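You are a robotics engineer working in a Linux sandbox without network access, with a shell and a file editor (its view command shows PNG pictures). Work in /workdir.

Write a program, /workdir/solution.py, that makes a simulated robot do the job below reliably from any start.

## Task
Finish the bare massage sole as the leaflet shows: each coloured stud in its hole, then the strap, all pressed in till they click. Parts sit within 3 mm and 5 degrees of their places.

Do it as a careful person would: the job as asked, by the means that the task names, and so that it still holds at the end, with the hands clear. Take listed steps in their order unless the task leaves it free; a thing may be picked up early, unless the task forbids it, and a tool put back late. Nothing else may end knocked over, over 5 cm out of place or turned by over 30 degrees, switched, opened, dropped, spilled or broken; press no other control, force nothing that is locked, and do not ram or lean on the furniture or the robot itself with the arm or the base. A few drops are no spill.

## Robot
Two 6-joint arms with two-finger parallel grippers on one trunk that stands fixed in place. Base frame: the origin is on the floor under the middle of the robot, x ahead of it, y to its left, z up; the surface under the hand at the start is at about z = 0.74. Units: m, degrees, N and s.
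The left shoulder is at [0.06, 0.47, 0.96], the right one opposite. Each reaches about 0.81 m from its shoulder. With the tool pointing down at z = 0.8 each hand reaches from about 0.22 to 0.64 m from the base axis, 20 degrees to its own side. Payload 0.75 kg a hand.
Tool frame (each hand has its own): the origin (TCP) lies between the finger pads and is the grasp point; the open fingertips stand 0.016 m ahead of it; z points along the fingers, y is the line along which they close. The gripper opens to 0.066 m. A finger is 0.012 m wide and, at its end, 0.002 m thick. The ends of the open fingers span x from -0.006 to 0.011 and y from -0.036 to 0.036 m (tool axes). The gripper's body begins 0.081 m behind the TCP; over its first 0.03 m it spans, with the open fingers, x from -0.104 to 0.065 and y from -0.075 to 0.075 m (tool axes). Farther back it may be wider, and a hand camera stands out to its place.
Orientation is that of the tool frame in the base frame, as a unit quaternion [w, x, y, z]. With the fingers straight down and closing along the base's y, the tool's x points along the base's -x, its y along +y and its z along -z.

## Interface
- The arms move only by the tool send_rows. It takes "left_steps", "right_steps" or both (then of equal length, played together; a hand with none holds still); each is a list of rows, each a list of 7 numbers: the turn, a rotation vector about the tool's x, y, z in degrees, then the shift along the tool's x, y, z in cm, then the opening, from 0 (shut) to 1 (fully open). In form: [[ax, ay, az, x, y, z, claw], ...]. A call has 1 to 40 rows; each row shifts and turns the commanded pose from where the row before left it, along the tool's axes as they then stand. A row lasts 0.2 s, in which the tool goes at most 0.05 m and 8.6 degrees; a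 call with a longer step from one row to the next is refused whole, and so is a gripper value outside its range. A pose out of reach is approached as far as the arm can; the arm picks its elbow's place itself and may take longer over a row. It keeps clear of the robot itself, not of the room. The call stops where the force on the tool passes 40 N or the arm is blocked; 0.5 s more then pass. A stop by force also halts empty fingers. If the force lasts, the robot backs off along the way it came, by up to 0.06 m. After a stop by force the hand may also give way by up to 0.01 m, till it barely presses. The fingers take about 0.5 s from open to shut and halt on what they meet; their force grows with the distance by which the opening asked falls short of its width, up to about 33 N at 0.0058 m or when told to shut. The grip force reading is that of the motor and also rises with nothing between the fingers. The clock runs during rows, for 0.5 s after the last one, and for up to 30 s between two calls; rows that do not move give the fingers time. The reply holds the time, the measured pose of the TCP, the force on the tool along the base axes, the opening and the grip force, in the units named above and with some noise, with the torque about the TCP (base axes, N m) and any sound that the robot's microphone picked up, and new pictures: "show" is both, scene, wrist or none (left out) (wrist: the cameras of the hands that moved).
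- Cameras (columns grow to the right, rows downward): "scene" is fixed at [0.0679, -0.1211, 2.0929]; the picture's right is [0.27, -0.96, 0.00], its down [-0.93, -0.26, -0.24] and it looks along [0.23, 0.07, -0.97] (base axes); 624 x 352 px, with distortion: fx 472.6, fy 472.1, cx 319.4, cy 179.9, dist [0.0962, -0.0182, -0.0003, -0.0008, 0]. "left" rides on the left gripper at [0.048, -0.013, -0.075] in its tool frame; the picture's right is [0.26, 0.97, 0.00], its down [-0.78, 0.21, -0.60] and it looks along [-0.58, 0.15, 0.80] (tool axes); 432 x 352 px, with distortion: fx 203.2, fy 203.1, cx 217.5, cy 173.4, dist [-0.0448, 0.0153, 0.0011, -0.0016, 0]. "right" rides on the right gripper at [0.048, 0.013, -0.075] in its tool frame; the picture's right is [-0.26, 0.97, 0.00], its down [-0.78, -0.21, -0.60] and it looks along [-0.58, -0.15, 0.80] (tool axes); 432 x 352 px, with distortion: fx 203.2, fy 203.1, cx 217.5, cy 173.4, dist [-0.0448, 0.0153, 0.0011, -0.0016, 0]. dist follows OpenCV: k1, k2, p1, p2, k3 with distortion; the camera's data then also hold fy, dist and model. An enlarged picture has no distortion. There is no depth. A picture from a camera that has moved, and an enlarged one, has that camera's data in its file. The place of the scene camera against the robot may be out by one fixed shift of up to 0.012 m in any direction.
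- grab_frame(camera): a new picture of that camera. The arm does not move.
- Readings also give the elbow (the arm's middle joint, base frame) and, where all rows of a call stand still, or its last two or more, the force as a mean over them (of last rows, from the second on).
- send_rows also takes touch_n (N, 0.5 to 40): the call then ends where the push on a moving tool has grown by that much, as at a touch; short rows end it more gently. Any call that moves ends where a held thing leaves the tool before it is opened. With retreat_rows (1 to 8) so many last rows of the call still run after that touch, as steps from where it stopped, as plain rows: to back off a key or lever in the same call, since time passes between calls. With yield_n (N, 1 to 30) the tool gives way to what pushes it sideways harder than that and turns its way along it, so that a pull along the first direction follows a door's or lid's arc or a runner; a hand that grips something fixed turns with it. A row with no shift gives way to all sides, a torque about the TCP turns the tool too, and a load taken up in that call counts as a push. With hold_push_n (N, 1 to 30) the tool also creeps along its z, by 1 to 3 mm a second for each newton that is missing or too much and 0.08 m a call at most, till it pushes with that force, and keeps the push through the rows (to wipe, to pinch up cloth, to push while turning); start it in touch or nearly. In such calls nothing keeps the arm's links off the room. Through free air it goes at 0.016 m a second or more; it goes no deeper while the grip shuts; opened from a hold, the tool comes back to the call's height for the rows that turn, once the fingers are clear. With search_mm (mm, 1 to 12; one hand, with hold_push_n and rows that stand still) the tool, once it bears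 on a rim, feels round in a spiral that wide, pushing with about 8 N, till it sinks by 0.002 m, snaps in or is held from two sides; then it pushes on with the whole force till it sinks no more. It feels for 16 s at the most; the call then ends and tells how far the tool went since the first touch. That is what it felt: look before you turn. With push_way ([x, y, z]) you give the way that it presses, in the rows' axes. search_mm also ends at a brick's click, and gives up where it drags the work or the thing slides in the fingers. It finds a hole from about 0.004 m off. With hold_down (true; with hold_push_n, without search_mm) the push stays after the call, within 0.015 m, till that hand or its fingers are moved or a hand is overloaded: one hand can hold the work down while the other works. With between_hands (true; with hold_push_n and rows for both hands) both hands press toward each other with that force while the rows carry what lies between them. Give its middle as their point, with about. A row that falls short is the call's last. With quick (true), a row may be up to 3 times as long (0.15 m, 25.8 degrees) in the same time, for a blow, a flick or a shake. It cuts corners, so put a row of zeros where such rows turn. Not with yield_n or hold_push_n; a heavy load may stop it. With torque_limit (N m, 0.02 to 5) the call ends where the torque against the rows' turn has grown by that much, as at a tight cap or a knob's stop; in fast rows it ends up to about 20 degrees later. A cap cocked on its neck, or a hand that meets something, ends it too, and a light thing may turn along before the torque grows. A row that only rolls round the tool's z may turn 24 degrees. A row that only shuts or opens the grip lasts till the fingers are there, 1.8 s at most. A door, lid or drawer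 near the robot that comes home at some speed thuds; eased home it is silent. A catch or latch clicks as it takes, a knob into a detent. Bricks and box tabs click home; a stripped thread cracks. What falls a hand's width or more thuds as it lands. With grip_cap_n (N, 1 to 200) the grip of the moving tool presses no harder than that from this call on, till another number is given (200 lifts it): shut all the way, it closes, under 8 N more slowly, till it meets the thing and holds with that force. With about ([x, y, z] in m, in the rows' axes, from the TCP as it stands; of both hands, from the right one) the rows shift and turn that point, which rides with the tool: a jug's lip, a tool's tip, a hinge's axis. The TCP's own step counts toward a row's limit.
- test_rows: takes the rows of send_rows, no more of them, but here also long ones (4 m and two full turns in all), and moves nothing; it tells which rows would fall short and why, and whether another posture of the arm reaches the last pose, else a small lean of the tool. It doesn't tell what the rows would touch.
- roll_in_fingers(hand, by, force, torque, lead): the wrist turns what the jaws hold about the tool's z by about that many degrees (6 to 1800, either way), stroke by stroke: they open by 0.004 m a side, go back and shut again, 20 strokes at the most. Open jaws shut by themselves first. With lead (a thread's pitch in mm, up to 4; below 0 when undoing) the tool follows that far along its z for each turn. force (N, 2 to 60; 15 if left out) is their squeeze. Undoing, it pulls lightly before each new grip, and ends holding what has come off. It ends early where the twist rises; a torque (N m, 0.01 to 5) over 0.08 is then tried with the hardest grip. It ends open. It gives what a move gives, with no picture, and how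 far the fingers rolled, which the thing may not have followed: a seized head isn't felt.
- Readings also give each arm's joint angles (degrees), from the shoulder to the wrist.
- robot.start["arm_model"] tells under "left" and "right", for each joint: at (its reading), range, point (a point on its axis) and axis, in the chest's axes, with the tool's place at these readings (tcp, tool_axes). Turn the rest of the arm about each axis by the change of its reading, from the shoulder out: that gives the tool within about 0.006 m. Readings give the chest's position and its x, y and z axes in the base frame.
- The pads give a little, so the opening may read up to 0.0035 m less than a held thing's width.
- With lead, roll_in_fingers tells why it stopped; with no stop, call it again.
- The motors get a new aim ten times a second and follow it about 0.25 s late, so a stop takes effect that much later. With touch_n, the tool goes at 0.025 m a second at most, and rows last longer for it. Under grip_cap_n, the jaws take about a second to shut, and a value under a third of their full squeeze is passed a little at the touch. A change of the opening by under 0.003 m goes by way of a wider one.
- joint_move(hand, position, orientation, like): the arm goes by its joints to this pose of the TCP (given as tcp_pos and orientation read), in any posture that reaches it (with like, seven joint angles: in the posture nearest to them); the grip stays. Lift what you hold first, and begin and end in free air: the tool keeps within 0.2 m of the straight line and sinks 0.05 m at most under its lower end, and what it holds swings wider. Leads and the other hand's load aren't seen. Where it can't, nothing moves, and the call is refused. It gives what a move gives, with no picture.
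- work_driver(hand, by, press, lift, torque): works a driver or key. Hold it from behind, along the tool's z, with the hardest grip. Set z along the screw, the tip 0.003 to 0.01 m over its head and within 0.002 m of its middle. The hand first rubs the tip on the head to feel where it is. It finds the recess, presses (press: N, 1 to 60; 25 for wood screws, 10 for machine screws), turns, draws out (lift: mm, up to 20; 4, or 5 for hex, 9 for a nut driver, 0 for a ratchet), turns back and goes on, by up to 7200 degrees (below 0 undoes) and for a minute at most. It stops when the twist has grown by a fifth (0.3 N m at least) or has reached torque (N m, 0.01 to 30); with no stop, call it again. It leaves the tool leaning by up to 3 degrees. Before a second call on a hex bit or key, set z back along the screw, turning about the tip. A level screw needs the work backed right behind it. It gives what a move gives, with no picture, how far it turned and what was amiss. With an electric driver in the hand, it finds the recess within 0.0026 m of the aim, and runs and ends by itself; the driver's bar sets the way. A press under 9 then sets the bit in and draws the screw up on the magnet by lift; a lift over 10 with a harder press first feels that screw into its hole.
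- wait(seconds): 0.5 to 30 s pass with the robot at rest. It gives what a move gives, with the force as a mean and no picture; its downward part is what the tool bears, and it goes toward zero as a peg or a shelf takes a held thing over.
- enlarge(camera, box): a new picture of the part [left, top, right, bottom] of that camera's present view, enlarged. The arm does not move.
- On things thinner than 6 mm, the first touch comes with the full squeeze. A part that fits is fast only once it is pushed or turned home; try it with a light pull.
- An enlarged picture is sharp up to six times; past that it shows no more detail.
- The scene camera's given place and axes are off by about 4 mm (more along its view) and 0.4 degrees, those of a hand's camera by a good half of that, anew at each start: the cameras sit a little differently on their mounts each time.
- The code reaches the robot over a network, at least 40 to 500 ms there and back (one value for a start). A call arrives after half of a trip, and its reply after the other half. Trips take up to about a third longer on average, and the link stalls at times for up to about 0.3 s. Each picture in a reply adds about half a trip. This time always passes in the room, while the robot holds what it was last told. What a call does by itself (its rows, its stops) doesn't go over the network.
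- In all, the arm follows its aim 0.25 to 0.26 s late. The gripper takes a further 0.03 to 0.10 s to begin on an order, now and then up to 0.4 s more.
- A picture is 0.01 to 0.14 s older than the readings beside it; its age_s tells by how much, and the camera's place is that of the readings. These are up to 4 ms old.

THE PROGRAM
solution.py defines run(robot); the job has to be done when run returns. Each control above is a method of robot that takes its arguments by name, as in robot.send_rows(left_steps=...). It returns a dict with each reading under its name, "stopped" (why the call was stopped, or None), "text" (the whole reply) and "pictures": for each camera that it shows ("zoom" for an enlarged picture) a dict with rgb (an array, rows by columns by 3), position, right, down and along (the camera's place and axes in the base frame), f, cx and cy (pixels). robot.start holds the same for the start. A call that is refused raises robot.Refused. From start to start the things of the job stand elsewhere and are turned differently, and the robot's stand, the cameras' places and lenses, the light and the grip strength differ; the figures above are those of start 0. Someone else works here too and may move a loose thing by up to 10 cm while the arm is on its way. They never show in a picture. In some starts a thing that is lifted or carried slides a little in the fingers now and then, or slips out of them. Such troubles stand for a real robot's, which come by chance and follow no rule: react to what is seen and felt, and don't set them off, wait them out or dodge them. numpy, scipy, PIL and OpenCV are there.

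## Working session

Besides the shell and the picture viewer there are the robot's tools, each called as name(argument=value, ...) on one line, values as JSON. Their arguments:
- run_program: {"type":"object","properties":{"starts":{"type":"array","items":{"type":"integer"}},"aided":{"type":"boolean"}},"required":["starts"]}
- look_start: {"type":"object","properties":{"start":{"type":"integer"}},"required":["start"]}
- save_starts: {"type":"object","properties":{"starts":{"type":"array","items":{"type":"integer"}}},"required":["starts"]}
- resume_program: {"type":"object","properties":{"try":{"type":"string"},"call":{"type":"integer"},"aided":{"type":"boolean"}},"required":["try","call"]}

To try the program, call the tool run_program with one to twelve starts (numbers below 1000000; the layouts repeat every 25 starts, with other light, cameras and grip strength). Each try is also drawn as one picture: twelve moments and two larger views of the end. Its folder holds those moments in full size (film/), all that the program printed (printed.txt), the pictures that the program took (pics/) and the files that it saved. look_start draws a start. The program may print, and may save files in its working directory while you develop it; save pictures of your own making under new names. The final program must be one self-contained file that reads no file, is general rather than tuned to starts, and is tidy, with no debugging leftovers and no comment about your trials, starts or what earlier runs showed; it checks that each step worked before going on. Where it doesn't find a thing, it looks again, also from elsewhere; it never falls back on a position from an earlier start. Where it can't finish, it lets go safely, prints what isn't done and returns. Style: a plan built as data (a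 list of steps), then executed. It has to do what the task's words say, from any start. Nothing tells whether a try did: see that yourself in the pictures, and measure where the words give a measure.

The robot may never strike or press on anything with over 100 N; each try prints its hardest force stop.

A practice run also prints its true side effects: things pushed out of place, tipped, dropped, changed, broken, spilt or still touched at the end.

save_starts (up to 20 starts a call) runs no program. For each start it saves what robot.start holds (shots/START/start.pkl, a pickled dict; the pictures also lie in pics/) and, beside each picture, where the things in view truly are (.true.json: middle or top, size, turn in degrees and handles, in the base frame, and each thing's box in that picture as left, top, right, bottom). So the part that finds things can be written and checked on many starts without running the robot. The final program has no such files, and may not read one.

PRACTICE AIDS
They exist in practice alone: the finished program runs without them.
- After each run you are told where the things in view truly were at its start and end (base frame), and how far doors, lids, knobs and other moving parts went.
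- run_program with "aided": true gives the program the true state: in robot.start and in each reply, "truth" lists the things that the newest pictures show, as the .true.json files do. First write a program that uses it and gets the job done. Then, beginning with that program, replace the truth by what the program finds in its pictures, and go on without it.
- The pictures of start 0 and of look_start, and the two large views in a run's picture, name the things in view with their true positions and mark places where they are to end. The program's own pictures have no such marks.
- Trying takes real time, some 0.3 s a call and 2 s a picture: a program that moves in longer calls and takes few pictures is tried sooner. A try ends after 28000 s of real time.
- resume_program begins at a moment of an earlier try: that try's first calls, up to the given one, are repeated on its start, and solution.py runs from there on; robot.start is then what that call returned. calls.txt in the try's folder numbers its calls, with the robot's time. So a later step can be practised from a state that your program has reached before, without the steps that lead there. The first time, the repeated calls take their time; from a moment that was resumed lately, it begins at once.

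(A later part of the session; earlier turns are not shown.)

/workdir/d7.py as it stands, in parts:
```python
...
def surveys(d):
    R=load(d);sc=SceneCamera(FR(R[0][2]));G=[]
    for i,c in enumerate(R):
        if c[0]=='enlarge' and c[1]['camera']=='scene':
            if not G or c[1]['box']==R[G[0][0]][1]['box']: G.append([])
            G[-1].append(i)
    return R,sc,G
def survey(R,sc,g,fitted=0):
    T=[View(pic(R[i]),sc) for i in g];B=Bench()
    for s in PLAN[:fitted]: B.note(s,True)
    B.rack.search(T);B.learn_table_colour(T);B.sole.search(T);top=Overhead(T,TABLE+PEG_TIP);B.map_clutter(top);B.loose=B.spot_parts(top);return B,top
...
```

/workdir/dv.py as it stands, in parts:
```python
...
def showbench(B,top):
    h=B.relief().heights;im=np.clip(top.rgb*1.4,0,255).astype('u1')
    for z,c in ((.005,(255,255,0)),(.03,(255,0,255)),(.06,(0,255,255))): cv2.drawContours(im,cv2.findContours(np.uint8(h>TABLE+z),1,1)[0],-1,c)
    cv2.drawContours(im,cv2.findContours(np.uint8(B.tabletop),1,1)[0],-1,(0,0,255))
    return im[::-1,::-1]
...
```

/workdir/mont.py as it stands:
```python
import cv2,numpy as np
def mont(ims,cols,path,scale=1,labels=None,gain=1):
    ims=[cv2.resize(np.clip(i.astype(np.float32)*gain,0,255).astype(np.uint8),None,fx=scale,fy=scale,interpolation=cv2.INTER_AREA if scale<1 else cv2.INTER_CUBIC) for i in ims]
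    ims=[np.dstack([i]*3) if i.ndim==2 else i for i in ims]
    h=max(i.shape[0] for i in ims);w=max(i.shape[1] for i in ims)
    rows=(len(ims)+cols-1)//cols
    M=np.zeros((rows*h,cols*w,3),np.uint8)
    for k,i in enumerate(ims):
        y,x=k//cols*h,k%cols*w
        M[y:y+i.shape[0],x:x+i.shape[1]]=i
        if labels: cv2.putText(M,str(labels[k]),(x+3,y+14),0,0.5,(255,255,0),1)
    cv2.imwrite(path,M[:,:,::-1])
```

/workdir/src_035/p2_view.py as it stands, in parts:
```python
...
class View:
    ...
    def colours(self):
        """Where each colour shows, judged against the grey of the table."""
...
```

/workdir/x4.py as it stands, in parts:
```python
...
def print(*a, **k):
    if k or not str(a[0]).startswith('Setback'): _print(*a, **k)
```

run_program(starts=[411,412,413,403,401,404,407,408], aided=true)

```text
start 411: the program ran to its end; ended at 1635 s after 711 calls; force stops 0; side effects: none; picture: runs/036_start411/film.png
truly, at the start (base frame, m): bare massage sole middle [0.42, -0.037, 0.752], turned -91.0 degrees; red stud middle [0.524, 0.244, 0.752], turned -170.0 degrees; green stud middle [0.508, 0.161, 0.752], turned 4.0 degrees; white stud middle [0.269, 0.164, 0.752], turned 137.0 degrees; yellow stud middle [0.368, 0.05, 0.752], turned 75.0 degrees; red stud middle [0.503, 0.294, 0.752], turned -36.0 degrees; green stud middle [0.569, 0.224, 0.752], turned -150.0 degrees; yellow stud middle [0.509, 0.08, 0.752], turned 8.0 degrees; red stud middle [0.426, 0.029, 0.752], turned -137.0 degrees; green stud middle [0.287, 0.245, 0.752], turned -90.0 degrees; white stud middle [0.373, 0.244, 0.752], turned -170.0 degrees; yellow stud middle [0.527, 0.113, 0.752], turned -3.0 degrees; yellow stud middle [0.28,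 0.056, 0.752], turned -87.0 degrees; slipper strap middle [0.584, 0.116, 0.772], turned -88.0 degrees; finished massage slipper middle [0.46, -0.184, 0.78], turned -92.0 degrees; header board middle [0.58, 0.37, 0.779], turned -90.0 degrees
truly, at the end (base frame, m): bare massage sole middle [0.416, -0.034, 0.752], turned -92.0 degrees; red stud middle [0.514, -0.02, 0.766], turned -23.0 degrees; green stud middle [0.369, -0.048, 0.766], turned -15.0 degrees; white stud middle [0.338, -0.03, 0.766], turned 171.0 degrees; yellow stud middle [0.306, -0.046, 0.766], turned 62.0 degrees; green stud middle [0.513, -0.058, 0.766], turned -4.0 degrees; yellow stud middle [0.403, -0.051, 0.766], turned -30.0 degrees; red stud middle [0.37, -0.012, 0.766], turned 85.0 degrees; green stud middle [0.404, -0.013, 0.766], turned -151.0 degrees; white stud middle [0.477, -0.036, 0.766], turned 31.0 degrees; yellow stud middle [0.307, -0.012, 0.766], turned -33.0 degrees; slipper strap middle [0.439, -0.034, 0.788], turned -92.0 degrees; shelf support middle [0.342, 0.323, 0.746], turned 95.0 degrees
Setback: the red part has not clicked, or has popped loose
Setback: the red part has slid in the fingers
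Setback: the green part has not clicked, or has popped loose
Setback: the green part has not clicked, or has popped loose
Setback: the green part has not clicked, or has popped loose
All twelve studs and the strap have clicked home.

start 412: the program ran to its end; ended at 1191 s after 587 calls; force stops 0; side effects: none; picture: runs/036_start412/film.png
truly, at the start (base frame, m): bare massage sole middle [0.46, -0.186, 0.752], turned -90.0 degrees; red stud middle [0.525, 0.126, 0.752], turned -26.0 degrees; green stud middle [0.265, -0.16, 0.752], turned 54.0 degrees; white stud middle [0.55, -0.099, 0.752], turned 155.0 degrees; yellow stud middle [0.463, 0.068, 0.752], turned -141.0 degrees; red stud middle [0.298, 0.082, 0.752], turned 168.0 degrees; green stud middle [0.364, 0.089, 0.752], turned -98.0 degrees; yellow stud middle [0.27, -0.023, 0.752], turned -117.0 degrees; red stud middle [0.358, -0.101, 0.752], turned -69.0 degrees; green stud middle [0.585, 0.079, 0.752], turned 58.0 degrees; white stud middle [0.41, 0.068, 0.752], turned 134.0 degrees; yellow stud middle [0.275, -0.116, 0.752], turned -116.0 degrees; yellow stud middle [0.536, 0.08, 0.752], turned 178.0 degrees; slipper strap middle [0.549, -0.016, 0.772], turned 52.0 degrees; shelf support middle [0.342, 0.173, 0.746], turned 95.0 degrees; shelf support middle [0.438, 0.173, 0.746], turned 86.0 degrees
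truly, at the end (base frame, m): bare massage sole middle [0.456, -0.189, 0.752], turned -91.0 degrees; red stud middle [0.41, -0.169, 0.766], turned -63.0 degrees; green stud middle [0.444, -0.169, 0.766], turned -35.0 degrees; white stud middle [0.518, -0.19, 0.766], turned 146.0 degrees; yellow stud middle [0.48, -0.172, 0.766], turned 160.0 degrees; red stud middle [0.554, -0.174, 0.766], turned 127.0 degrees; green stud middle [0.553, -0.212, 0.766], turned -125.0 degrees; yellow stud middle [0.346, -0.203, 0.766], turned -41.0 degrees; red stud middle [0.479, -0.208, 0.766], turned -104.0 degrees; green stud middle [0.409, -0.205, 0.766], turned -155.0 degrees; white stud middle [0.378, -0.187, 0.766], turned 142.0 degrees; yellow stud middle [0.347, -0.169, 0.766], turned 99.0 degrees; yellow stud middle [0.443, -0.207, 0.766], turned 146.0 degrees; slipper strap middle [0.48, -0.19, 0.788], turned 88.0 degrees; shelf support middle [0.342, 0.173, 0.746], turned 95.0 degrees; header post middle [0.412, 0.275, 0.747], turned -90.0 degrees
Setback: the red part has not clicked, or has popped loose
Setback: the yellow part has not clicked, or has popped loose
All twelve studs and the strap have clicked home.

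start 413: the program ran to its end; ended at 1237 s after 605 calls; force stops 0; side effects: none; picture: runs/036_start413/film.png
truly, at the start (base frame, m): bare massage sole middle [0.46, -0.136, 0.752], turned -90.0 degrees; red stud middle [0.314, 0.153, 0.752], turned 76.0 degrees; green stud middle [0.565, -0.046, 0.752], turned 117.0 degrees; white stud middle [0.501, 0.189, 0.752], turned 155.0 degrees; yellow stud middle [0.419, 0.134, 0.752], turned -126.0 degrees; red stud middle [0.604, -0.026, 0.752], turned 169.0 degrees; green stud middle [0.286, -0.095, 0.752], turned 111.0 degrees; yellow stud middle [0.278, 0.112, 0.752], turned -37.0 degrees; red stud middle [0.471, 0.133, 0.752], turned -164.0 degrees; green stud middle [0.356, 0.134, 0.752], turned 171.0 degrees; white stud middle [0.429, -0.051, 0.75], turned -9.0 degrees; yellow stud middle [0.524, -0.039, 0.752], turned -173.0 degrees; yellow stud middle [0.276, -0.003, 0.752], turned 148.0 degrees; slipper strap middle [0.568, 0.059, 0.772], turned 96.0 degrees; shelf support middle [0.342, 0.223, 0.746], turned 95.0 degrees; shelf support middle [0.438, 0.223, 0.746], turned 86.0 degrees
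truly, at the end (base frame, m): bare massage sole middle [0.53, -0.127, 0.752], turned -89.0 degrees; red stud middle [0.628, -0.107, 0.766], turned 36.0 degrees; green stud middle [0.517, -0.107, 0.766], turned 80.0 degrees; white stud middle [0.452, -0.128, 0.766], turned 109.0 degrees; yellow stud middle [0.554, -0.108, 0.766], turned -158.0 degrees; red stud middle [0.484, -0.108, 0.766], turned 144.0 degrees; green stud middle [0.628, -0.145, 0.766], turned 43.0 degrees; yellow stud middle [0.518, -0.145, 0.766], turned -68.0 degrees; red stud middle [0.554, -0.144, 0.766], turned -82.0 degrees; green stud middle [0.484, -0.144, 0.766], turned 114.0 degrees; yellow stud middle [0.421, -0.146, 0.766], turned -171.0 degrees; yellow stud middle [0.421, -0.112, 0.766], turned 73.0 degrees; slipper strap middle [0.554, -0.126, 0.788], turned 91.0 degrees; shelf support middle [0.342, 0.223, 0.746], turned 95.0 degrees
Setback: the sole has been moved
Setback: there is no white part where it was expected
All twelve studs and the strap have clicked home.

start 403: the program ran to its end; ended at 1656 s after 818 calls; force stops 0; side effects: none; picture: runs/036_start403/film.png
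truly, at the start (base frame, m): bare massage sole middle [0.454, -0.092, 0.752], turned 91.0 degrees; red stud middle [0.339, -0.026, 0.752], turned -149.0 degrees; green stud middle [0.305, 0.196, 0.752], turned 85.0 degrees; white stud middle [0.505, 0.212, 0.752], turned 56.0 degrees; yellow stud middle [0.297, 0.114, 0.752], turned -92.0 degrees; red stud middle [0.383, 0.033, 0.756], turned -134.0 degrees; green stud middle [0.421, 0.196, 0.752], turned -164.0 degrees; yellow stud middle [0.369, 0.185, 0.752], turned 122.0 degrees; red stud middle [0.302, 0.073, 0.752], turned -35.0 degrees; green stud middle [0.278, -0.065, 0.752], turned -32.0 degrees; white stud middle [0.474, 0.034, 0.756], turned -90.0 degrees; yellow stud middle [0.257, 0.02, 0.749], turned -85.0 degrees; yellow stud middle [0.567, 0.043, 0.752], turned 171.0 degrees; slipper strap middle [0.56, 0.125, 0.772], turned -151.0 degrees; shelf support middle [0.342, 0.273, 0.746], turned 95.0 degrees; shelf support middle [0.438, 0.273, 0.746], turned 86.0 degrees
truly, at the end (base frame, m): bare massage sole middle [0.463, -0.096, 0.752], turned 93.0 degrees; red stud middle [0.51, -0.114, 0.766], turned -110.0 degrees; green stud middle [0.508, -0.078, 0.766], turned 44.0 degrees; white stud middle [0.541, -0.093, 0.766], turned 10.0 degrees; yellow stud middle [0.572, -0.108, 0.766], turned -127.0 degrees; red stud middle [0.366, -0.119, 0.766], turned -140.0 degrees; green stud middle [0.476, -0.116, 0.766], turned 151.0 degrees; yellow stud middle [0.474, -0.078, 0.766], turned -76.0 degrees; red stud middle [0.438, -0.08, 0.766], turned -61.0 degrees; green stud middle [0.364, -0.081, 0.766], turned -68.0 degrees; white stud middle [0.401, -0.1, 0.766], turned -98.0 degrees; yellow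 stud middle [0.571, -0.074, 0.766], turned 111.0 degrees; yellow stud middle [0.44, -0.116, 0.766], turned 111.0 degrees; slipper strap middle [0.439, -0.098, 0.788], turned -87.0 degrees; shelf support middle [0.342, 0.273, 0.746], turned 95.0 degrees; header post middle [0.412, 0.375, 0.747], turned -90.0 degrees
Setback: the red part has not clicked, or has popped loose
Setback: the green part has not clicked, or has popped loose
Setback: the green part has not clicked, or has popped loose
Setback: the green part has not clicked, or has popped loose
Setback: the yellow part has not clicked, or has popped loose
Setback: the yellow part has not clicked, or has popped loose
Setback: the yellow part has not clicked, or has popped loose
All twelve studs and the strap have clicked home.

start 401: the program ran to its end; ended at 1220 s after 586 calls; force stops 0; side effects: none; picture: runs/036_start401/film.png
truly, at the start (base frame, m): bare massage sole middle [0.462, -0.147, 0.752], turned -92.0 degrees; red stud middle [0.28, 0.03, 0.752], turned -87.0 degrees; green stud middle [0.281, -0.085, 0.752], turned 33.0 degrees; white stud middle [0.27, 0.08, 0.752], turned 154.0 degrees; yellow stud middle [0.474, 0.076, 0.756], turned -90.0 degrees; red stud middle [0.592, 0.125, 0.752], turned 133.0 degrees; green stud middle [0.332, -0.093, 0.749], turned -180.0 degrees; yellow stud middle [0.462, -0.053, 0.752], turned 49.0 degrees; red stud middle [0.534, 0.021, 0.752], turned -104.0 degrees; green stud middle [0.297, -0.019, 0.752], turned 18.0 degrees; white stud middle [0.533, 0.179, 0.752], turned 25.0 degrees; yellow stud middle [0.334, 0.14, 0.752], turned 25.0 degrees; yellow stud middle [0.435, 0.134, 0.752], turned -6.0 degrees; slipper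 strap middle [0.567, -0.017, 0.772], turned -88.0 degrees; shelf support middle [0.342, 0.223, 0.746], turned 95.0 degrees; shelf support middle [0.438, 0.223, 0.746], turned 86.0 degrees
truly, at the end (base frame, m): bare massage sole middle [0.465, -0.154, 0.752], turned -91.0 degrees; red stud middle [0.563, -0.137, 0.766], turned -140.0 degrees; green stud middle [0.419, -0.17, 0.766], turned -51.0 degrees; white stud middle [0.527, -0.154, 0.766], turned 166.0 degrees; yellow stud middle [0.489, -0.136, 0.766], turned -129.0 degrees; red stud middle [0.419, -0.134, 0.766], turned 55.0 degrees; green stud middle [0.563, -0.175, 0.766], turned -52.0 degrees; yellow stud middle [0.356, -0.135, 0.766], turned 10.0 degrees; red stud middle [0.489, -0.172, 0.766], turned 85.0 degrees; green stud middle [0.453, -0.133, 0.766], turned 11.0 degrees; white stud middle [0.387, -0.153, 0.766], turned -37.0 degrees; yellow stud middle [0.356, -0.169, 0.766], turned -44.0 degrees; yellow stud middle [0.453, -0.171, 0.766], turned -42.0 degrees; slipper strap middle [0.489, -0.154, 0.788], turned -91.0 degrees; shelf support middle [0.342, 0.223, 0.746], turned 95.0 degrees; header post middle [0.412, 0.325, 0.747], turned -90.0 degrees
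Setback: the red part has not clicked, or has popped loose
All twelve studs and the strap have clicked home.

start 404: the program ran to its end; ended at 977 s after 458 calls; force stops 0; side effects: none; picture: runs/036_start404/film.png
truly, at the start (base frame, m): bare massage sole middle [0.46, -0.236, 0.752], turned -90.0 degrees; red stud middle [0.282, -0.003, 0.752], turned -178.0 degrees; green stud middle [0.565, -0.114, 0.752], turned 73.0 degrees; white stud middle [0.302, 0.04, 0.752], turned -58.0 degrees; yellow stud middle [0.474, -0.024, 0.756], turned -90.0 degrees; red stud middle [0.295, -0.194, 0.752], turned 153.0 degrees; green stud middle [0.286, -0.138, 0.752], turned 102.0 degrees; yellow stud middle [0.502, 0.061, 0.752], turned 42.0 degrees; red stud middle [0.432, -0.154, 0.752], turned 54.0 degrees; green stud middle [0.352, -0.153, 0.752], turned 75.0 degrees; white stud middle [0.474, -0.116, 0.756], turned -90.0 degrees; yellow stud middle [0.434, 0.056, 0.752], turned -97.0 degrees; yellow stud middle [0.381, 0.045, 0.752], turned 62.0 degrees; slipper strap middle [0.581, -0.022, 0.772], turned -133.0 degrees; finished massage slipper middle [0.46, -0.384, 0.78], turned -92.0 degrees; shelf support middle [0.342, 0.123, 0.746], turned 95.0 degrees
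truly, at the end (base frame, m): bare massage sole middle [0.462, -0.236, 0.752], turned -90.0 degrees; green stud middle [0.56, -0.257, 0.766], turned 55.0 degrees; white stud middle [0.384, -0.235, 0.766], turned -100.0 degrees; yellow stud middle [0.353, -0.252, 0.766], turned -64.0 degrees; red stud middle [0.416, -0.216, 0.766], turned -167.0 degrees; green stud middle [0.416, -0.252, 0.766], turned 28.0 degrees; yellow stud middle [0.45, -0.253, 0.766], turned -27.0 degrees; red stud middle [0.56, -0.219, 0.766], turned 39.0 degrees; green stud middle [0.45, -0.215, 0.766], turned 54.0 degrees; white stud middle [0.524, -0.235, 0.766], turned -98.0 degrees; yellow stud middle [0.486, -0.217, 0.766], turned -150.0 degrees; yellow stud middle [0.353, -0.218, 0.766], turned -9.0 degrees; slipper strap middle [0.486, -0.235, 0.788], turned -90.0 degrees; shelf support middle [0.342, 0.123, 0.746], turned 95.0 degrees; header post middle [0.412, 0.225, 0.747], turned -90.0 degrees; header post middle [0.412, 0.275, 0.747], turned -90.0 degrees
Setback: the yellow part has not clicked, or has popped loose
All twelve studs and the strap have clicked home.

start 407: the program ran to its end; ended at 774 s after 276 calls; force stops 0; side effects: none; picture: runs/036_start407/film.png
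truly, at the start (base frame, m): bare massage sole middle [0.481, -0.138, 0.752], turned -89.0 degrees; red stud middle [0.381, 0.143, 0.752], turned 110.0 degrees; green stud middle [0.277, -0.049, 0.752], turned 91.0 degrees; white stud middle [0.304, -0.099, 0.752], turned -135.0 degrees; yellow stud middle [0.287, 0.001, 0.752], turned -58.0 degrees; red stud middle [0.321, -0.055, 0.752], turned -20.0 degrees; green stud middle [0.54, 0.139, 0.752], turned -92.0 degrees; yellow stud middle [0.57, -0.054, 0.752], turned 52.0 degrees; red stud middle [0.28, 0.149, 0.752], turned 88.0 degrees; green stud middle [0.506, 0.143, 0.752], turned -1.0 degrees; white stud middle [0.635, 0.165, 0.752], turned -37.0 degrees; yellow stud middle [0.285, 0.112, 0.752], turned 124.0 degrees; yellow stud middle [0.401, -0.074, 0.752], turned -158.0 degrees; slipper strap middle [0.584, 0.063, 0.772], turned -102.0 degrees; shelf support middle [0.342, 0.223, 0.746], turned 95.0 degrees; shelf support middle [0.438, 0.223, 0.746], turned 86.0 degrees
truly, at the end (base frame, m): bare massage sole middle [0.481, -0.139, 0.752], turned -89.0 degrees; red stud middle [0.381, 0.143, 0.752], turned 110.0 degrees; green stud middle [0.277, -0.049, 0.752], turned 91.0 degrees; white stud middle [0.543, -0.137, 0.766], turned -141.0 degrees; yellow stud middle [0.287, 0.001, 0.752], turned -58.0 degrees; red stud middle [0.321, -0.055, 0.752], turned -20.0 degrees; green stud middle [0.54, 0.139, 0.752], turned -92.0 degrees; yellow stud middle [0.57, -0.054, 0.752], turned 52.0 degrees; green stud middle [0.506, 0.143, 0.752], turned -1.0 degrees; white stud middle [0.635, 0.165, 0.752], turned -37.0 degrees; yellow stud middle [0.285, 0.112, 0.752], turned 124.0 degrees; yellow stud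 middle [0.401, -0.074, 0.752], turned -158.0 degrees; slipper strap middle [0.584, 0.063, 0.772], turned -102.0 degrees; massage slipper leaflet middle [0.775, -0.124, 0.873], turned -86.0 degrees; finished massage slipper middle [0.46, -0.284, 0.78], turned -92.0 degrees; header board middle [0.58, 0.27, 0.779], turned -90.0 degrees
Setback: there is no white part where it was expected
Setback: there is no white part where it was expected
Setback: there is no white part where it was expected
Setback: the fingers did not close on the white part
Setback: the fingers did not close on the white part
Setback: the white part cannot be gripped where it lies
Setback: the white part cannot be gripped where it lies
CRASH RuntimeError('dev cap')

start 408: the program ran to its end; ended at 1663 s after 669 calls; force stops 0; side effects: none; picture: runs/036_start408/film.png
truly, at the start (base frame, m): bare massage sole middle [0.51, -0.182, 0.752], turned -90.0 degrees; red stud middle [0.321, -0.086, 0.752], turned -114.0 degrees; green stud middle [0.458, 0.101, 0.752], turned 92.0 degrees; white stud middle [0.315, 0.044, 0.752], turned 84.0 degrees; yellow stud middle [0.307, 0.081, 0.752], turned 119.0 degrees; red stud middle [0.335, -0.031, 0.752], turned 91.0 degrees; green stud middle [0.335, -0.163, 0.752], turned -2.0 degrees; yellow stud middle [0.576, 0.089, 0.752], turned 33.0 degrees; red stud middle [0.576, -0.063, 0.752], turned 15.0 degrees; green stud middle [0.525, 0.083, 0.752], turned 30.0 degrees; white stud middle [0.633, -0.069, 0.752], turned -149.0 degrees; yellow stud middle [0.344, 0.101, 0.752], turned 102.0 degrees; yellow stud middle [0.388, 0.101, 0.752], turned 53.0 degrees; slipper strap middle [0.626, 0.018, 0.772], turned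 -167.0 degrees; shelf support middle [0.392, 0.173, 0.746], turned 95.0 degrees; shelf support middle [0.488, 0.173, 0.746], turned 86.0 degrees
truly, at the end (base frame, m): bare massage sole middle [0.478, -0.187, 0.752], turned -89.0 degrees; red stud middle [0.502, -0.204, 0.766], turned -141.0 degrees; green stud middle [0.466, -0.166, 0.766], turned 126.0 degrees; white stud middle [0.54, -0.186, 0.766], turned 79.0 degrees; yellow stud middle [0.369, -0.17, 0.766], turned 83.0 degrees; red stud middle [0.576, -0.168, 0.766], turned -115.0 degrees; green stud middle [0.576, -0.206, 0.766], turned 41.0 degrees; yellow stud middle [0.466, -0.204, 0.766], turned -20.0 degrees; red stud middle [0.432, -0.168, 0.766], turned 46.0 degrees; green stud middle [0.432, -0.204, 0.766], turned -20.0 degrees; white stud middle [0.4, -0.187, 0.766], turned -130.0 degrees; yellow stud middle [0.369, -0.204, 0.766], turned 111.0 degrees; yellow stud middle [0.502, -0.168, 0.766], turned 3.0 degrees; slipper strap middle [0.502, -0.186, 0.788], turned -90.0 degrees; shelf support middle [0.392, 0.173, 0.746], turned 95.0 degrees
Setback: there is no white part where it was expected
Setback: there is no white part where it was expected
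Setback: there is no white part where it was expected
Setback: the white part does not go in
Setback: the red part is no longer seen where it was
Setback: the green part has not clicked, or has popped loose
All twelve studs and the strap have clicked home.
```

```bash
cd /workdir; python3 sumlog.py -b runs/036_start{407,408,411,403} | cut -c1-230; grep -n "rated\|inspect\|route\|SETBACK\|hover\|missed\|blocked" runs/036_start407/log.txt | sed -n 5,60p | cut -c1-190
```

```text
== runs/036_start407 [276] real 825 cpu 270
95 whi T0 !!there is no white part where it was expect
112 whi T0 !!there is no white part where it was expect
139 whi T0 !!there is no white part where it was expect
163 whi T139 r44r84 !!the fingers did not close on the white par
195 whi T148 r43r88 !!the fingers did not close on the white par
228 whi T164 r37r93 !!the white part cannot be gripped where it 
252 whi T146 r37r92 !!the white part cannot be gripped where it 
276 whi T148 r43r90 !!the white part cannot be gripped where it 
  n: put 1 felt 0 pushed 1 snap 1 pop 0
== runs/036_start408 [669] real 1399 cpu 242
132 whi T138 !!there is no white part where it was expect
141 whi T162 !!there is no white part where it was expect
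150 whi T159 !!there is no white part where it was expect
159 whi T1 r35S5 lo9(-2 -3 -5) lo4(-1 0 0) s(3 3 10) FELT(4 2 8) lo4(-1 0 1) s(1 2 5) FELT(1 1 5) lo7(0 0 0) s(1 2 5) FELT(-3 0 6) !!the white part does not go in MV(0 1 -2|0 14 0) lo3(1 0 0) s(1 0 2)
255 red T0 r15S0 !!the red part is no longer seen where it wa
407 gre T0 r35S5 lo8(-1 -1 1) lo4(0 0 1) s(4 2 9) FELT(0 3 0) p(-1 0 -1|6 6 8) p(-2 -2 0|5 9 15) !!the green part has not clicked, or has pop
  n: put 15 felt 4 pushed 4 snap 13 pop 0
== runs/036_start411 [711] real 1447 cpu 273
153 red T0 l30S2 lo3(-1 0 1) lo5(-1 1 -1) s(3 -4 10) FELT(3 -3 3) p(-3 2 -1|6 -5 16) !!the red part has not clicked, or has poppe
260 red T179 l45r16 lo6(1 -1 1) MV(-2 0 -6|1 -17 0) !!the red part has slid in the fingers BLK(1 -2 3) lo8(1 -2 3) s(1 -3 5)
338 gre T0 l35S5 lo4(0 -1 0) lo4(0 0 -1) s(3 -3 10) FELT(2 0 4) p(-4 3 -4|-8 12 18) !!the green part has not clicked, or has pop
387 gre T90 l50S6 lo4(-2 1 -1) lo4(-1 1 -2) s(2 -3 9) FELT(3 -5 2) p(-2 2 -2|-8 9 7) !!the green part has not clicked, or has pop
417 gre T2 lo3(-1 0 -2) s(0 1 0) SNAP t(-2 -2 -2|10 7 10)
463 gre T0 l15S0 BLK(2 -1 3) lo9(2 -1 3) MV(-2 0 -1|0 -1 0) lo3(0 0 -1) s(3 -5 10) FELT(0 -2 5) MV(-3 0 -2|0 -6 0) lo4(0 1 -2) s(0 0 1) p(0 1 -1|-6 10 7) p(0 1 -1|6 -12 15) !!the green part has not clicked, or has pop
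586 yel T179 l34r15 BLK(1 0 3) lo6(1 0 3) lo3(0 0 0) s(1 -1 0)
681 str T0 l30S5 lo8(-1 -1 -2) lo5(-1 1 -2) s(0 -1 1) SNAP p(0 1 -1|2 -5 12) UP(2 -6 18)
  n: put 15 felt 4 pushed 15 snap 13 pop 0
== runs/036_start403 [818] real 1498 cpu 260
215 red T158 r34r16 BLK(0 2 6) lo6(0 2 6) lo4(0 0 0) s(1 0 1)
256 red T2 r20S0 lo4(0 -1 -2) lo4(-2 -1 -2) s(2 3 8) FELT(3 4 0) p(0 0 0|7 6 9) p(-2 -2 0|7 7 10) !!the red part has not clicked, or has poppe
287 red T2 lo3(-1 0 0) s(2 0 1) SNAP t(0 -2 -1|-13 -9 9)
304 gre T0 l20S0 lo3(0 0 1) lo3(-1 0 0) s(4 -3 9) FELT(0 1 2) p(-1 2 -1|4 -7 8) p(-4 5 -4|2 -3 13) !!the green part has not clicked, or has pop
333 gre T44 r29S0 lo8(-1 -1 1) lo5(0 0 1) s(4 5 11) FELT(4 5 3) p(-1 -1 -1|5 9 6) p(-5 -6 -5|3 6 7) !!the green part has not clicked, or has pop
451 gre T2 r15S0 lo3(0 0 1) lo4(0 0 -1) s(3 2 10) FELT(2 -5 -1) p(0 -1 0|8 7 8) p(-1 -3 0|7 8 13) !!the green part has not clicked, or has pop
634 yel T1 l35S5 lo7(-1 1 -1) lo5(0 0 -2) s(0 -2 5) SNAP FELT(2 -4 1) POP !!the yellow part has not clicked, or has po
667 yel T1 lo3(0 -1 -1) s(2 1 0) SNAP t(0 -1 -1|0 0 10)
684 yel T1 l30S4 lo4(0 0 0) lo4(1 0 0) s(3 -2 10) FELT(-2 2 1) p(-2 3 -2|10 -15 7) UP(1 -3 11) !!the yellow part has not clicked, or has po
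714 yel T42 r22S1 lo3(0 0 1) lo6(0 0 0) s(4 3 10) FELT(-1 -3 2) p(-4 -2 -3|3 4 5) !!the yellow part has not clicked, or has po
  n: put 17 felt 7 pushed 15 snap 14 pop 1
91:[91]   rated [(np.float64(10.8), 646, 170, 754)]
94:[95]   inspect white [633.2 169.7 754.5] tilt 0.0 az 0.0 like [0.0, 0.0] | true-fit [ 1.8 -4.7  0. ] tilt 0 yaw -37.0
95:[95] SETBACK there is no white part where it was expected
114:[108]   rated [(np.float64(113.4), 646, 170, 754), (np.float64(61.8), 651, 159, 754)]
117:[112]   inspect white [637.6 158.7 754.5] tilt 0.0 az 0.0 like [0.0, 0.0] | true-fit [-2.6  6.3  0. ] tilt 0 yaw -37.0
118:[112] SETBACK there is no white part where it was expected
148:[134]   rated [(np.float64(113.5), 646, 170, 754), (np.float64(159.7), 650, 159, 754)]
152:[139]   inspect white [633.  169.8 754.5] tilt 0.0 az 0.0 like [0.0, 0.0] | true-fit [ 2.  -4.8  0. ] tilt 0 yaw -37.0
153:[139] SETBACK there is no white part where it was expected
180:[159]   rated [(np.float64(213.5), 646, 170, 754), (np.float64(159.6), 650, 160, 754), (np.float64(64.6), 672, -163, 754)]
183:[163]   inspect white [ 674.7 -158.7  752.8] tilt 138.7 az 166.7 like [0.42, 0.3] | true-fit [-133.3   22.1   11.3] tilt 0 yaw -141.0
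184:[163]   route 84.5 right lean 44 to False [413.1   4.6 765.9] 47
186:[165]   hover white [ 674.7 -157.8  752.8] tilt 138.7 az 166.7 like [0.41] | true-fit [-133.3   21.2   11.3] tilt 0 yaw -141.0
192:[169]     missed 0.0 26.1
193:[169] SETBACK the fingers did not close on the white part
219:[191]   rated [(np.float64(210.9), 646, 169, 754), (np.float64(159.4), 650, 160, 754), (np.float64(61.4), 678, -162, 754)]
222:[195]   inspect white [ 683.  -171.7  752.9] tilt 147.7 az 177.8 like [0.47, 0.44] | true-fit [-141.3   34.8   11. ] tilt 0 yaw -141.0
223:[195]   route 87.9 right lean 43 to False [363.8   5.7 766.4] 90
225:[197]   hover white [ 683.4 -174.1  752.9] tilt 147.7 az 177.9 like [0.43] | true-fit [-141.7   37.2   11. ] tilt 0 yaw -141.0
232:[202]     missed 0.0 25.3
233:[202] SETBACK the fingers did not close on the white part
260:[224]   rated [(np.float64(210.9), 646, 169, 754), (np.float64(159.3), 650, 159, 754), (np.float64(60.8), 687, -165, 754)]
263:[228]   inspect white [ 694.8 -154.4  750.4] tilt 164.3 az -109.6 like [0.38, 0.3] | true-fit [-152.    16.8   13.2] tilt 0 yaw -141.0
264:[228]   route 93.4 right lean 37 to False [411.8   7.3 766.4] 90
265:[228] SETBACK the white part cannot be gripped where it lies
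291:[248]   rated [(np.float64(210.9), 646, 169, 754), (np.float64(158.7), 650, 160, 754), (np.float64(71.5), 687, -166, 754)]
294:[252]   inspect white [ 694.  -170.8  751.9] tilt 146.1 az -179.4 like [0.55, 0.34] | true-fit [-152.4   33.8   12. ] tilt 0 yaw -141.0
295:[252]   route 91.8 right lean 37 to False [368.2  51.7 766.4] 90
296:[252] SETBACK the white part cannot be gripped where it lies
322:[272]   rated [(np.float64(213.5), 646, 169, 754), (np.float64(159.1), 650, 160, 754), (np.float64(80.3), 687, -165, 754)]
325:[276]   inspect white [ 693.1 -172.2  752.5] tilt 147.6 az 172.1 like [0.39, 0.37] | true-fit [-151.4   35.4   11.3] tilt 0 yaw -141.0
326:[276]   route 90.5 right lean 43 to False [368.2  51.7 766.4] 90
327:[276] SETBACK the white part cannot be gripped where it lies
333:    self.pick(route, thing)
355:    log('SETBACK', mishap)  #D
358:    if a[0]=='SETBACK' and (_SB[-1]>=8 or sum(_SB)>=30): raise RuntimeError('dev cap')
```

```bash
cd /workdir && cat vf.py; cat dv.py | head -70
```

```text
# vf.py run:a-b[:kind] ... : show fits
import dv
from dv import *
o=[];lab=[]
for a in sys.argv[1:]:
    d,r=a.split(':');lo,hi=map(int,r.split('-'))
    for F in fits(d):
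        if not lo<=F[1]<=hi: continue
        th,E=mkev(F)
        if F[0]=='inspect': th=best_fit([Thing(*g) for g in F[4]],grid(13),E,doubt_of((3,3,1),3 if th.kind=='strap' else 15))
        for e in E: o.append(cv2.resize(ov(e,[th]),None,fx=.4,fy=.4,interpolation=cv2.INTER_AREA));lab.append(f'{d[-3:]} {F[1]} {F[0]} {likeness(th,[e]):.2f}')
mont(o[:16],4,'v/a.png',labels=lab)
import pickle,glob,sys,time
exec(''.join(open(f).read() for f in sorted(glob.glob('/workdir/src/p*.py'))))
from mont import mont
np.set_printoptions(suppress=True,precision=1,linewidth=220)
def log(*a): print(*a)
def dec(r):
    r=dict(r);r['pictures']={k:dict(p,rgb=cv2.imdecode(p['rgb'],1)) for k,p in r['pictures'].items()};return r
def load(d):
    f=open(f'/workdir/runs/{d}/rec.pkl' if '/' not in d else d+'/rec.pkl','rb');o=[]
    while True:
        try:o.append(pickle.load(f))
        except Exception:return o
class FR:
    def __init__(s,r): s.start=dec(r)
def pic(c): return list(dec(c[2])['pictures'].values())[0]
import json
def pics(d):
    o=[]
    for f in sorted(glob.glob(f'/workdir/runs/{d}/pics/*.png')):
        p={k:np.array(v) if isinstance(v,list) else v for k,v in json.load(open(f[:-3]+'json')).items()};p['rgb']=cv2.imread(f)[...,::-1].copy();o.append((f.split('_')[-1][:-4],p))
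    return o
def d23(n):
    P=pics(f'023_start{n}');rb=FR.__new__(FR);rb.start=pickle.load(open(f'/workdir/shots/{n}/start.pkl','rb'))
    sc=SceneCamera(rb);arms={s:Arm(rb,s) for s in ('left','right')};T=[];W=[];Z=[];cur=sc
    for k,p in P[3:]:
        if k in arms: cur=arms[k];W.append(View(p,cur))
        elif k=='zoom': (T if cur is sc else Z).append(View(p,cur))
    return rb,sc,arms,T,W,Z
def truth0(n):
    seen={}
    for c in ('scene','left','right'):
        for t in json.load(open(f'/workdir/shots/{n%25}/pics/000_{c}.true.json'))['things']: seen[(t['name'],tuple(t['centre']))]=t
    return list(seen.values())
def showbench(B,top):
    h=B.relief().heights;im=np.clip(top.rgb*1.4,0,255).astype('u1')
    for z,c in ((.005,(255,255,0)),(.03,(255,0,255)),(.06,(0,255,255))): cv2.drawContours(im,cv2.findContours(np.uint8(h>TABLE+z),1,1)[0],-1,c)
    cv2.drawContours(im,cv2.findContours(np.uint8(B.tabletop),1,1)[0],-1,(0,0,255))
    return im[::-1,::-1]
def dump(*a): pass
def report(*a): pass
class Cam: pass
def fits(d):
    f=open(f'/workdir/runs/{d}/fits.pkl','rb');o=[]
    while True:
        try:o.append(pickle.load(f))
        except Exception:return o
def mkev(F):
    tag,n,th,evs,extra,truth=F;thing=Thing(*th);E=[]
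    for e in evs:
        v=View.__new__(View);v.rgb=np.float32(cv2.imdecode(e['rgb'],1));v.size=np.array(v.rgb.shape[1::-1]);v.camera=Cam();v.camera.table_colour=e['table']
        for k in ('focal','middle','origin','axes','fingers'): setattr(v,k,e[k])
        E.append(Evidence(v,thing,None if e['heights'] is None else Relief(np.float32(cv2.imdecode(e['heights'],-1)/1e4+TABLE))))
    return thing,E
def ov(e,things,crop=None,gain=1.6,size=320):
    v=e.view;k=2;im=cv2.resize(np.uint8(np.clip(v.rgb*gain,0,255)),None,fx=k,fy=k,interpolation=cv2.INTER_CUBIC)
    for f in v.fingers: cv2.polylines(im,[cv2.convexHull(np.int32((v.project(f)+.5)*k))],True,(0,200,255),1)
    for t,c in zip(things,((0,255,0),(255,0,255),(0,0,255))):
        for p in e.outline(t)[1]: cv2.circle(im,tuple(np.int32((p+.5)*k).tolist()),2,c,-1)
    if crop:
        c=(v.project(things[0].middle())+.5)*k;r=int(crop*e.scale*k);im=cv2.resize(cv2.getRectSubPix(im,(2*r,2*r),tuple(c.tolist())),(size,size),interpolation=cv2.INTER_AREA)
    return im
def tru(F,fit):
    c=fit.position+fit.axes[:,2]*(.0325 if fit.kind=='strap' else -.0025);T=[t for t in (F[5] or []) if fit.kind in t['name']]
    if not T: return np.zeros(3)*np.nan,-1,0
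    t=min(T,key=lambda t:norm(t['centre']-c));return (t['centre']-c)/MM,t['tilt'],t['yaw']
class Replay:
    class Refused(Exception): pass
    def __init__(s,d): s.R=load(d);s.start=dec(s.R[0][2]);s.n=0
    def __getattr__(s,name):
        def call(**kw):
```

```bash
cd /workdir && python3 vf.py 036_start407:95-112 036_start407:163-163 036_start408:132-159 && cp v/a.png v/b.png
```

```text
(no output)
```

View /workdir/v/b.png

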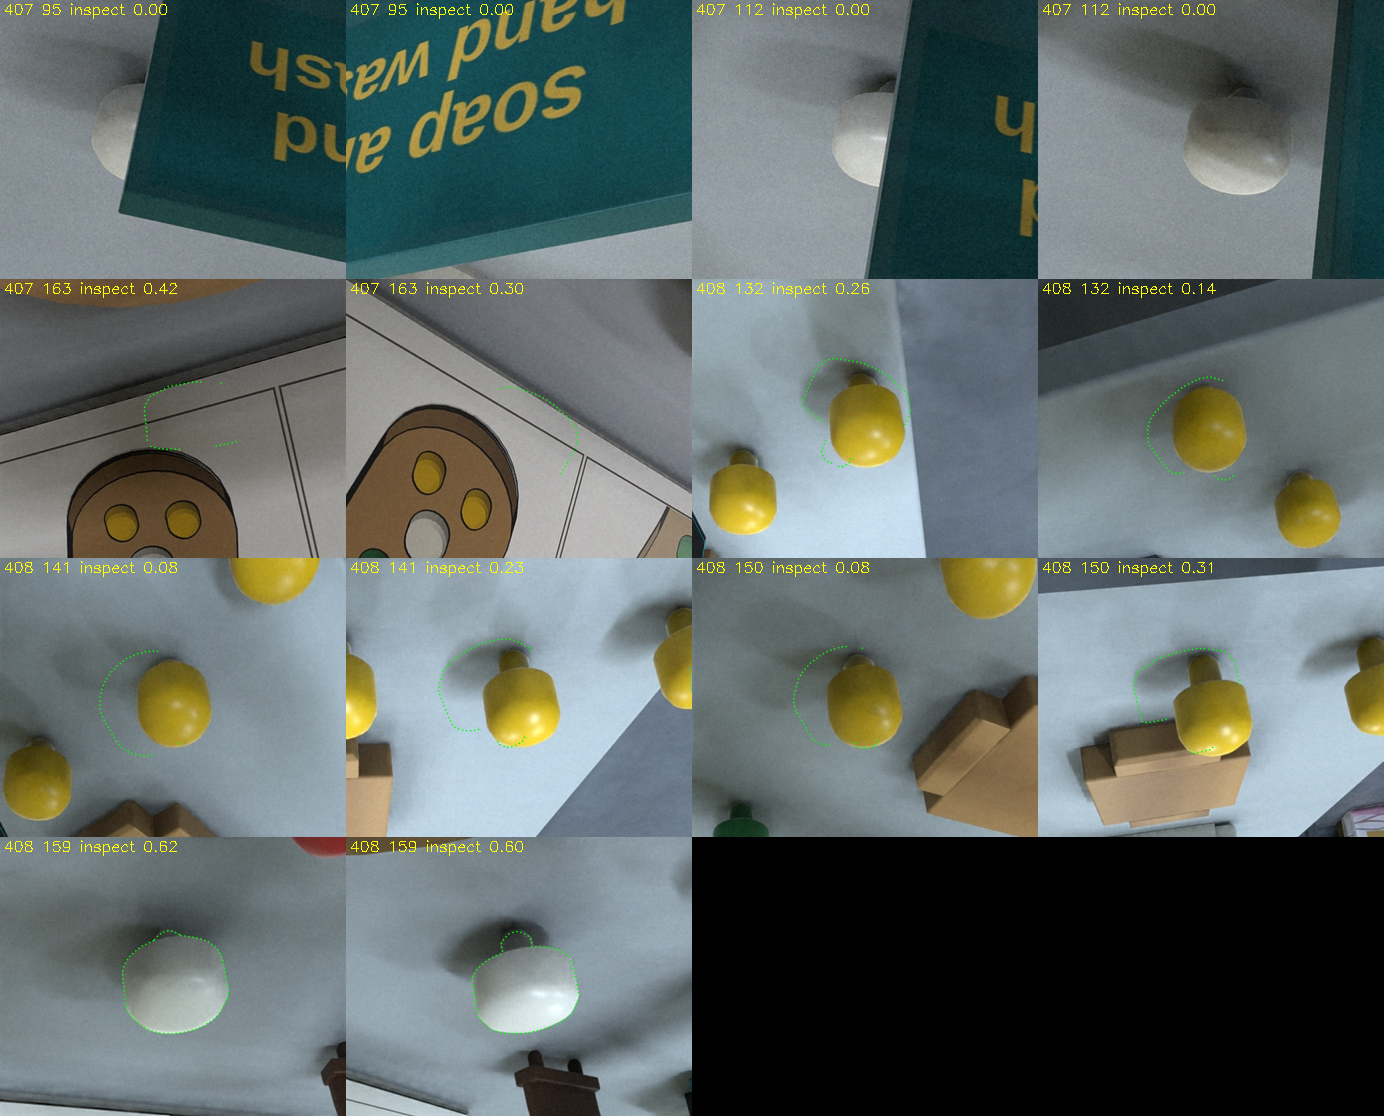

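```bash
cd /workdir && sed -n 70,90p dv.py; cat d1.py | head -40; cat d7.py | head -40; grep -n "survey\|rated" runs/036_start408/log.txt | sed -n 1,9p | cut -c1-520; sed -n 86,95p runs/036_start407/log.txt | cut -c1-420
```

```text
        def call(**kw):
            if name=='send_rows' and (s.n+1>=len(s.R) or s.R[s.n+1][0]!=name): return s.last
            s.n+=1
            while s.R[s.n][0]=='send_rows' and name!='send_rows': s.n+=1
            assert s.R[s.n][0]==name,(s.n,name,s.R[s.n][0]);r=dec(s.R[s.n][2])
            if name=='send_rows': s.last=r
            return r
        return call
from dv import *
np.set_printoptions(precision=2)
def cal_of(d):
    R=load(d);rb=FR(R[0][2]);sc=SceneCamera(rb);arms=[Arm(rb,s) for s in('left','right')]
    V={'left':[],'right':[]};T=[];groups=[]
    for i,c in enumerate(R[:75]):
        if c[0]=='enlarge' and c[1]['camera']=='scene':
            if R[i-1][0]!='enlarge': groups.append([])
            groups[-1].append(i)
        if c[0]=='grab_frame' and len(groups)==1: a=arms[c[1]['camera']=='right'];V[a.side].append(a.view(pic(c)));V[a.side][-1].age=pic(c).get('age_s')
    T=[View(pic(R[i]),sc) for i in groups[1][:len(groups[0])]]
    B=Bench()
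    for p in (B.sole,B.rack): p.search(T)
    C=Calibration([B.sole,B.rack])
    for a in arms: C.add_arm(a,V[a.side])
    C.finish(arms,sc,T)
    return C,arms,sc,B,T,V
if __name__=='__main__':
  for d in sys.argv[1:]:
    C,arms,sc,B,T,V=cal_of(d)
    for v,k,p in C.sightings:
        r=v.project(C.holes()[k])-p;n=norm(r)
        print(getattr(v.camera,'side','scene'),len(k),getattr(v,'age',0),'med %.2f'%np.median(n),'mean',r.mean(0),'top',np.sort(n)[-3:])
    for a in arms: print(a.errors/np.r_[[DEG]*6,[MM]*6,DEG,DEG])
from dv import *
def surveys(d):
    R=load(d);sc=SceneCamera(FR(R[0][2]));G=[]
    for i,c in enumerate(R):
        if c[0]=='enlarge' and c[1]['camera']=='scene':
            if not G or c[1]['box']==R[G[0][0]][1]['box']: G.append([])
            G[-1].append(i)
    return R,sc,G
def survey(R,sc,g,fitted=0):
    T=[View(pic(R[i]),sc) for i in g];B=Bench()
    for s in PLAN[:fitted]: B.note(s,True)
    B.rack.search(T);B.learn_table_colour(T);B.sole.search(T);top=Overhead(T,TABLE+PEG_TIP);B.map_clutter(top);B.loose=B.spot_parts(top);return B,top
if __name__=='__main__':
    o=[]
    for d in ('025_start105','025_start122'):
        R,sc,G=surveys(d);B,top=survey(R,sc,G[-1],12);print([(t.kind,t.position) for t in B.loose])
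        t=[t for t in R[G[-1][-1]][2]['truth']+R[G[-1][0]][2]['truth']+R[G[-1][2]][2]['truth'] if 'strap' in t['name']][0];i,j=cells(np.array(t['centre']));print(t['centre'],t['yaw'])
        sl=np.s_[i-80:i+80,j-80:j+80];o+=[cv2.resize(np.uint8(np.clip(top.rgb[sl]*1.6,0,255)),None,fx=2,fy=2),cv2.resize(np.uint8(top.colours['strap'][sl])[...,None].repeat(3,2)*255,None,fx=2,fy=2)]
        for px in patches(morph(top.colours['strap'],cv2.MORPH_OPEN,5),300): print(len(px),px.mean(0),[round(guess_strap(top,px,TABLE,(k,))[0],2) for k in(0,90,180)])
    mont(o,4,'v/a.png')
22:[20] survey [ 514.1 -186.8   -0.3] [461.1 -24.8   0.1] [('strap', 633, 14, 740), ('white', 642, -74, 754), ('white', 321, 39, 754), ('white', 394, 96, 754), ('white', 350, 96, 754), ('red', 584, -68, 754), ('red', 342, -35, 754), ('red', 327, -91, 754), ('green', 531, 79, 754), ('green', 464, 96, 754), ('green', 342, -168, 754), ('yellow', 583, 84, 754), ('yellow', 394, 96, 754), ('yellow', 350, 96, 754), ('yellow', 313, 76, 754)]
44:[58] survey [ 514.1 -186.8   -0.3] [461.1 -24.8   0.1] [('strap', 633, 14, 740), ('white', 642, -74, 754), ('white', 321, 39, 754), ('white', 394, 96, 754), ('white', 350, 96, 754), ('red', 584, -68, 754), ('red', 342, -35, 754), ('red', 327, -91, 754), ('green', 532, 79, 754), ('green', 464, 96, 754), ('green', 342, -168, 754), ('yellow', 583, 84, 754), ('yellow', 394, 96, 754), ('yellow', 350, 96, 754), ('yellow', 313, 76, 754)]
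49:[62] survey [ 504.1 -181.9   -0.4] [451.8 -19.8  -0.1] [('strap', 623, 18, 740), ('white', 631, -69, 754), ('white', 312, 45, 754), ('white', 386, 102, 754), ('white', 342, 102, 754), ('white', 304, 82, 754), ('red', 574, -64, 754), ('red', 333, -30, 754), ('red', 318, -86, 754), ('green', 523, 83, 754), ('green', 455, 101, 754), ('green', 332, -163, 754), ('yellow', 574, 89, 754), ('yellow', 386, 102, 754), ('yellow', 304, 82, 754), ('yellow', 342, 102, 754)]
54:[66] survey [ 504.1 -181.9   -0.4] [451.8 -19.8  -0.1] [('strap', 623, 18, 740), ('white', 631, -69, 754), ('white', 312, 45, 754), ('white', 386, 101, 754), ('white', 342, 102, 754), ('red', 574, -64, 754), ('red', 333, -30, 754), ('red', 318, -86, 754), ('green', 523, 83, 754), ('green', 455, 101, 754), ('green', 332, -163, 754), ('yellow', 574, 89, 754), ('yellow', 386, 102, 754), ('yellow', 342, 102, 754), ('yellow', 304, 82, 754)]
55:[66]   rated [(np.float64(4.9), 631, -69, 754), (np.float64(0.1), 312, 45, 754), (np.float64(1.0), 386, 101, 754), (np.float64(0.4), 342, 102, 754)]
137:[128] survey [ 504.1 -181.9   -0.4] [451.8 -19.8  -0.1] [('strap', 623, 18, 740), ('white', 631, -69, 754), ('white', 386, 101, 754), ('white', 342, 102, 754), ('white', 305, 82, 754), ('red', 574, -64, 754), ('red', 318, -86, 754), ('red', 333, -30, 754), ('green', 523, 83, 754), ('green', 455, 101, 754), ('green', 332, -163, 754), ('yellow', 574, 89, 754), ('yellow', 386, 102, 754), ('yellow', 342, 102, 754), ('yellow', 304, 82, 754)]
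138:[128]   rated [(np.float64(5.4), 631, -69, 754), (np.float64(1.4), 386, 101, 754), (np.float64(0.6), 342, 102, 754), (np.float64(0.1), 305, 82, 754)]
147:[137] survey [ 504.1 -181.9   -0.4] [451.8 -19.8  -0.1] [('strap', 623, 18, 740), ('white', 631, -69, 754), ('white', 386, 102, 754), ('white', 342, 102, 754), ('white', 305, 82, 754), ('red', 574, -64, 754), ('red', 333, -30, 754), ('red', 318, -86, 754), ('green', 523, 83, 754), ('green', 455, 101, 754), ('green', 332, -163, 754), ('yellow', 574, 89, 754), ('yellow', 386, 102, 754), ('yellow', 342, 102, 754), ('yellow', 304, 82, 754)]
148:[137]   rated [(np.float64(5.4), 631, -69, 754), (np.float64(1.4), 386, 102, 754), (np.float64(0.6), 342, 102, 754), (np.float64(100.1), 305, 82, 754)]
[86]     carry right [  60. -220.  980.] level 0.78 q [ 93.8 -17.6 124.   -2.7  71.9  -2. ]
[91]     search 12.5 of 12
[91]     search 16.5 of 16
[91]     straps [(7766, 0.93, 593.0, 61.0, 740.0)]
[91] survey [ 484.3 -140.5    0.2] [412.   28.3  -0.5] [('strap', 593, 61, 740), ('white', 646, 170, 754), ('red', 328, -55, 754), ('red', 389, 144, 754), ('red', 288, 151, 754), ('green', 548, 138, 754), ('green', 514, 142, 754), ('green', 283, -49, 754), ('yellow', 292, 114, 754), ('yellow', 576, -55, 754), ('yellow', 293, 1, 754), ('yellow', 408, -73, 754)]
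[91]   rated [(np.float64(10.8), 646, 170, 754)]
[91]     carry left [554.1 169.7 819.7] level 0.78 q [-33.2  46.9  64.3   9.7  61.3 -41.3]
[93]     carry left [578.9 244.4 806.2] level 0.86 q [-18.7  41.7  79.4 -19.4  44.5  38.6]
[95]   inspect white [633.2 169.7 754.5] tilt 0.0 az 0.0 like [0.0, 0.0] | true-fit [ 1.8 -4.7  0. ] tilt 0 yaw -37.0
[95] SETBACK there is no white part where it was expected
```

```bash
cd /workdir && cat > /tmp/a.py <<'E'
import sys;sys.path.insert(0,'/workdir')
from d7 import *
import dv
R,sc,G=surveys('036_start407');g=[g for g in G if g[-1]<=91][-1];B,top=survey(R,sc,g,1)
im=showbench(B,top).copy()
m=np.uint8(np.dstack([top.colours['white'],top.colours['teal'],B.foreign])*255)[::-1,::-1]
cv2.imwrite('v/a.png',np.vstack([im[:420],m[:420]])[...,::-1])
print([ (t['name'],t['centre'],t['size'],t.get('yaw')) for i in g for t in R[i][2]['truth'] if 'header' in t['name'] or 'leaf' in t['name']][:6])
E
python3 /tmp/a.py
```

```text
    search 12 of 12
    search 16 of 16
    straps [(7997, 0.93, 598.0, 70.0, 740.0)]
[]
```

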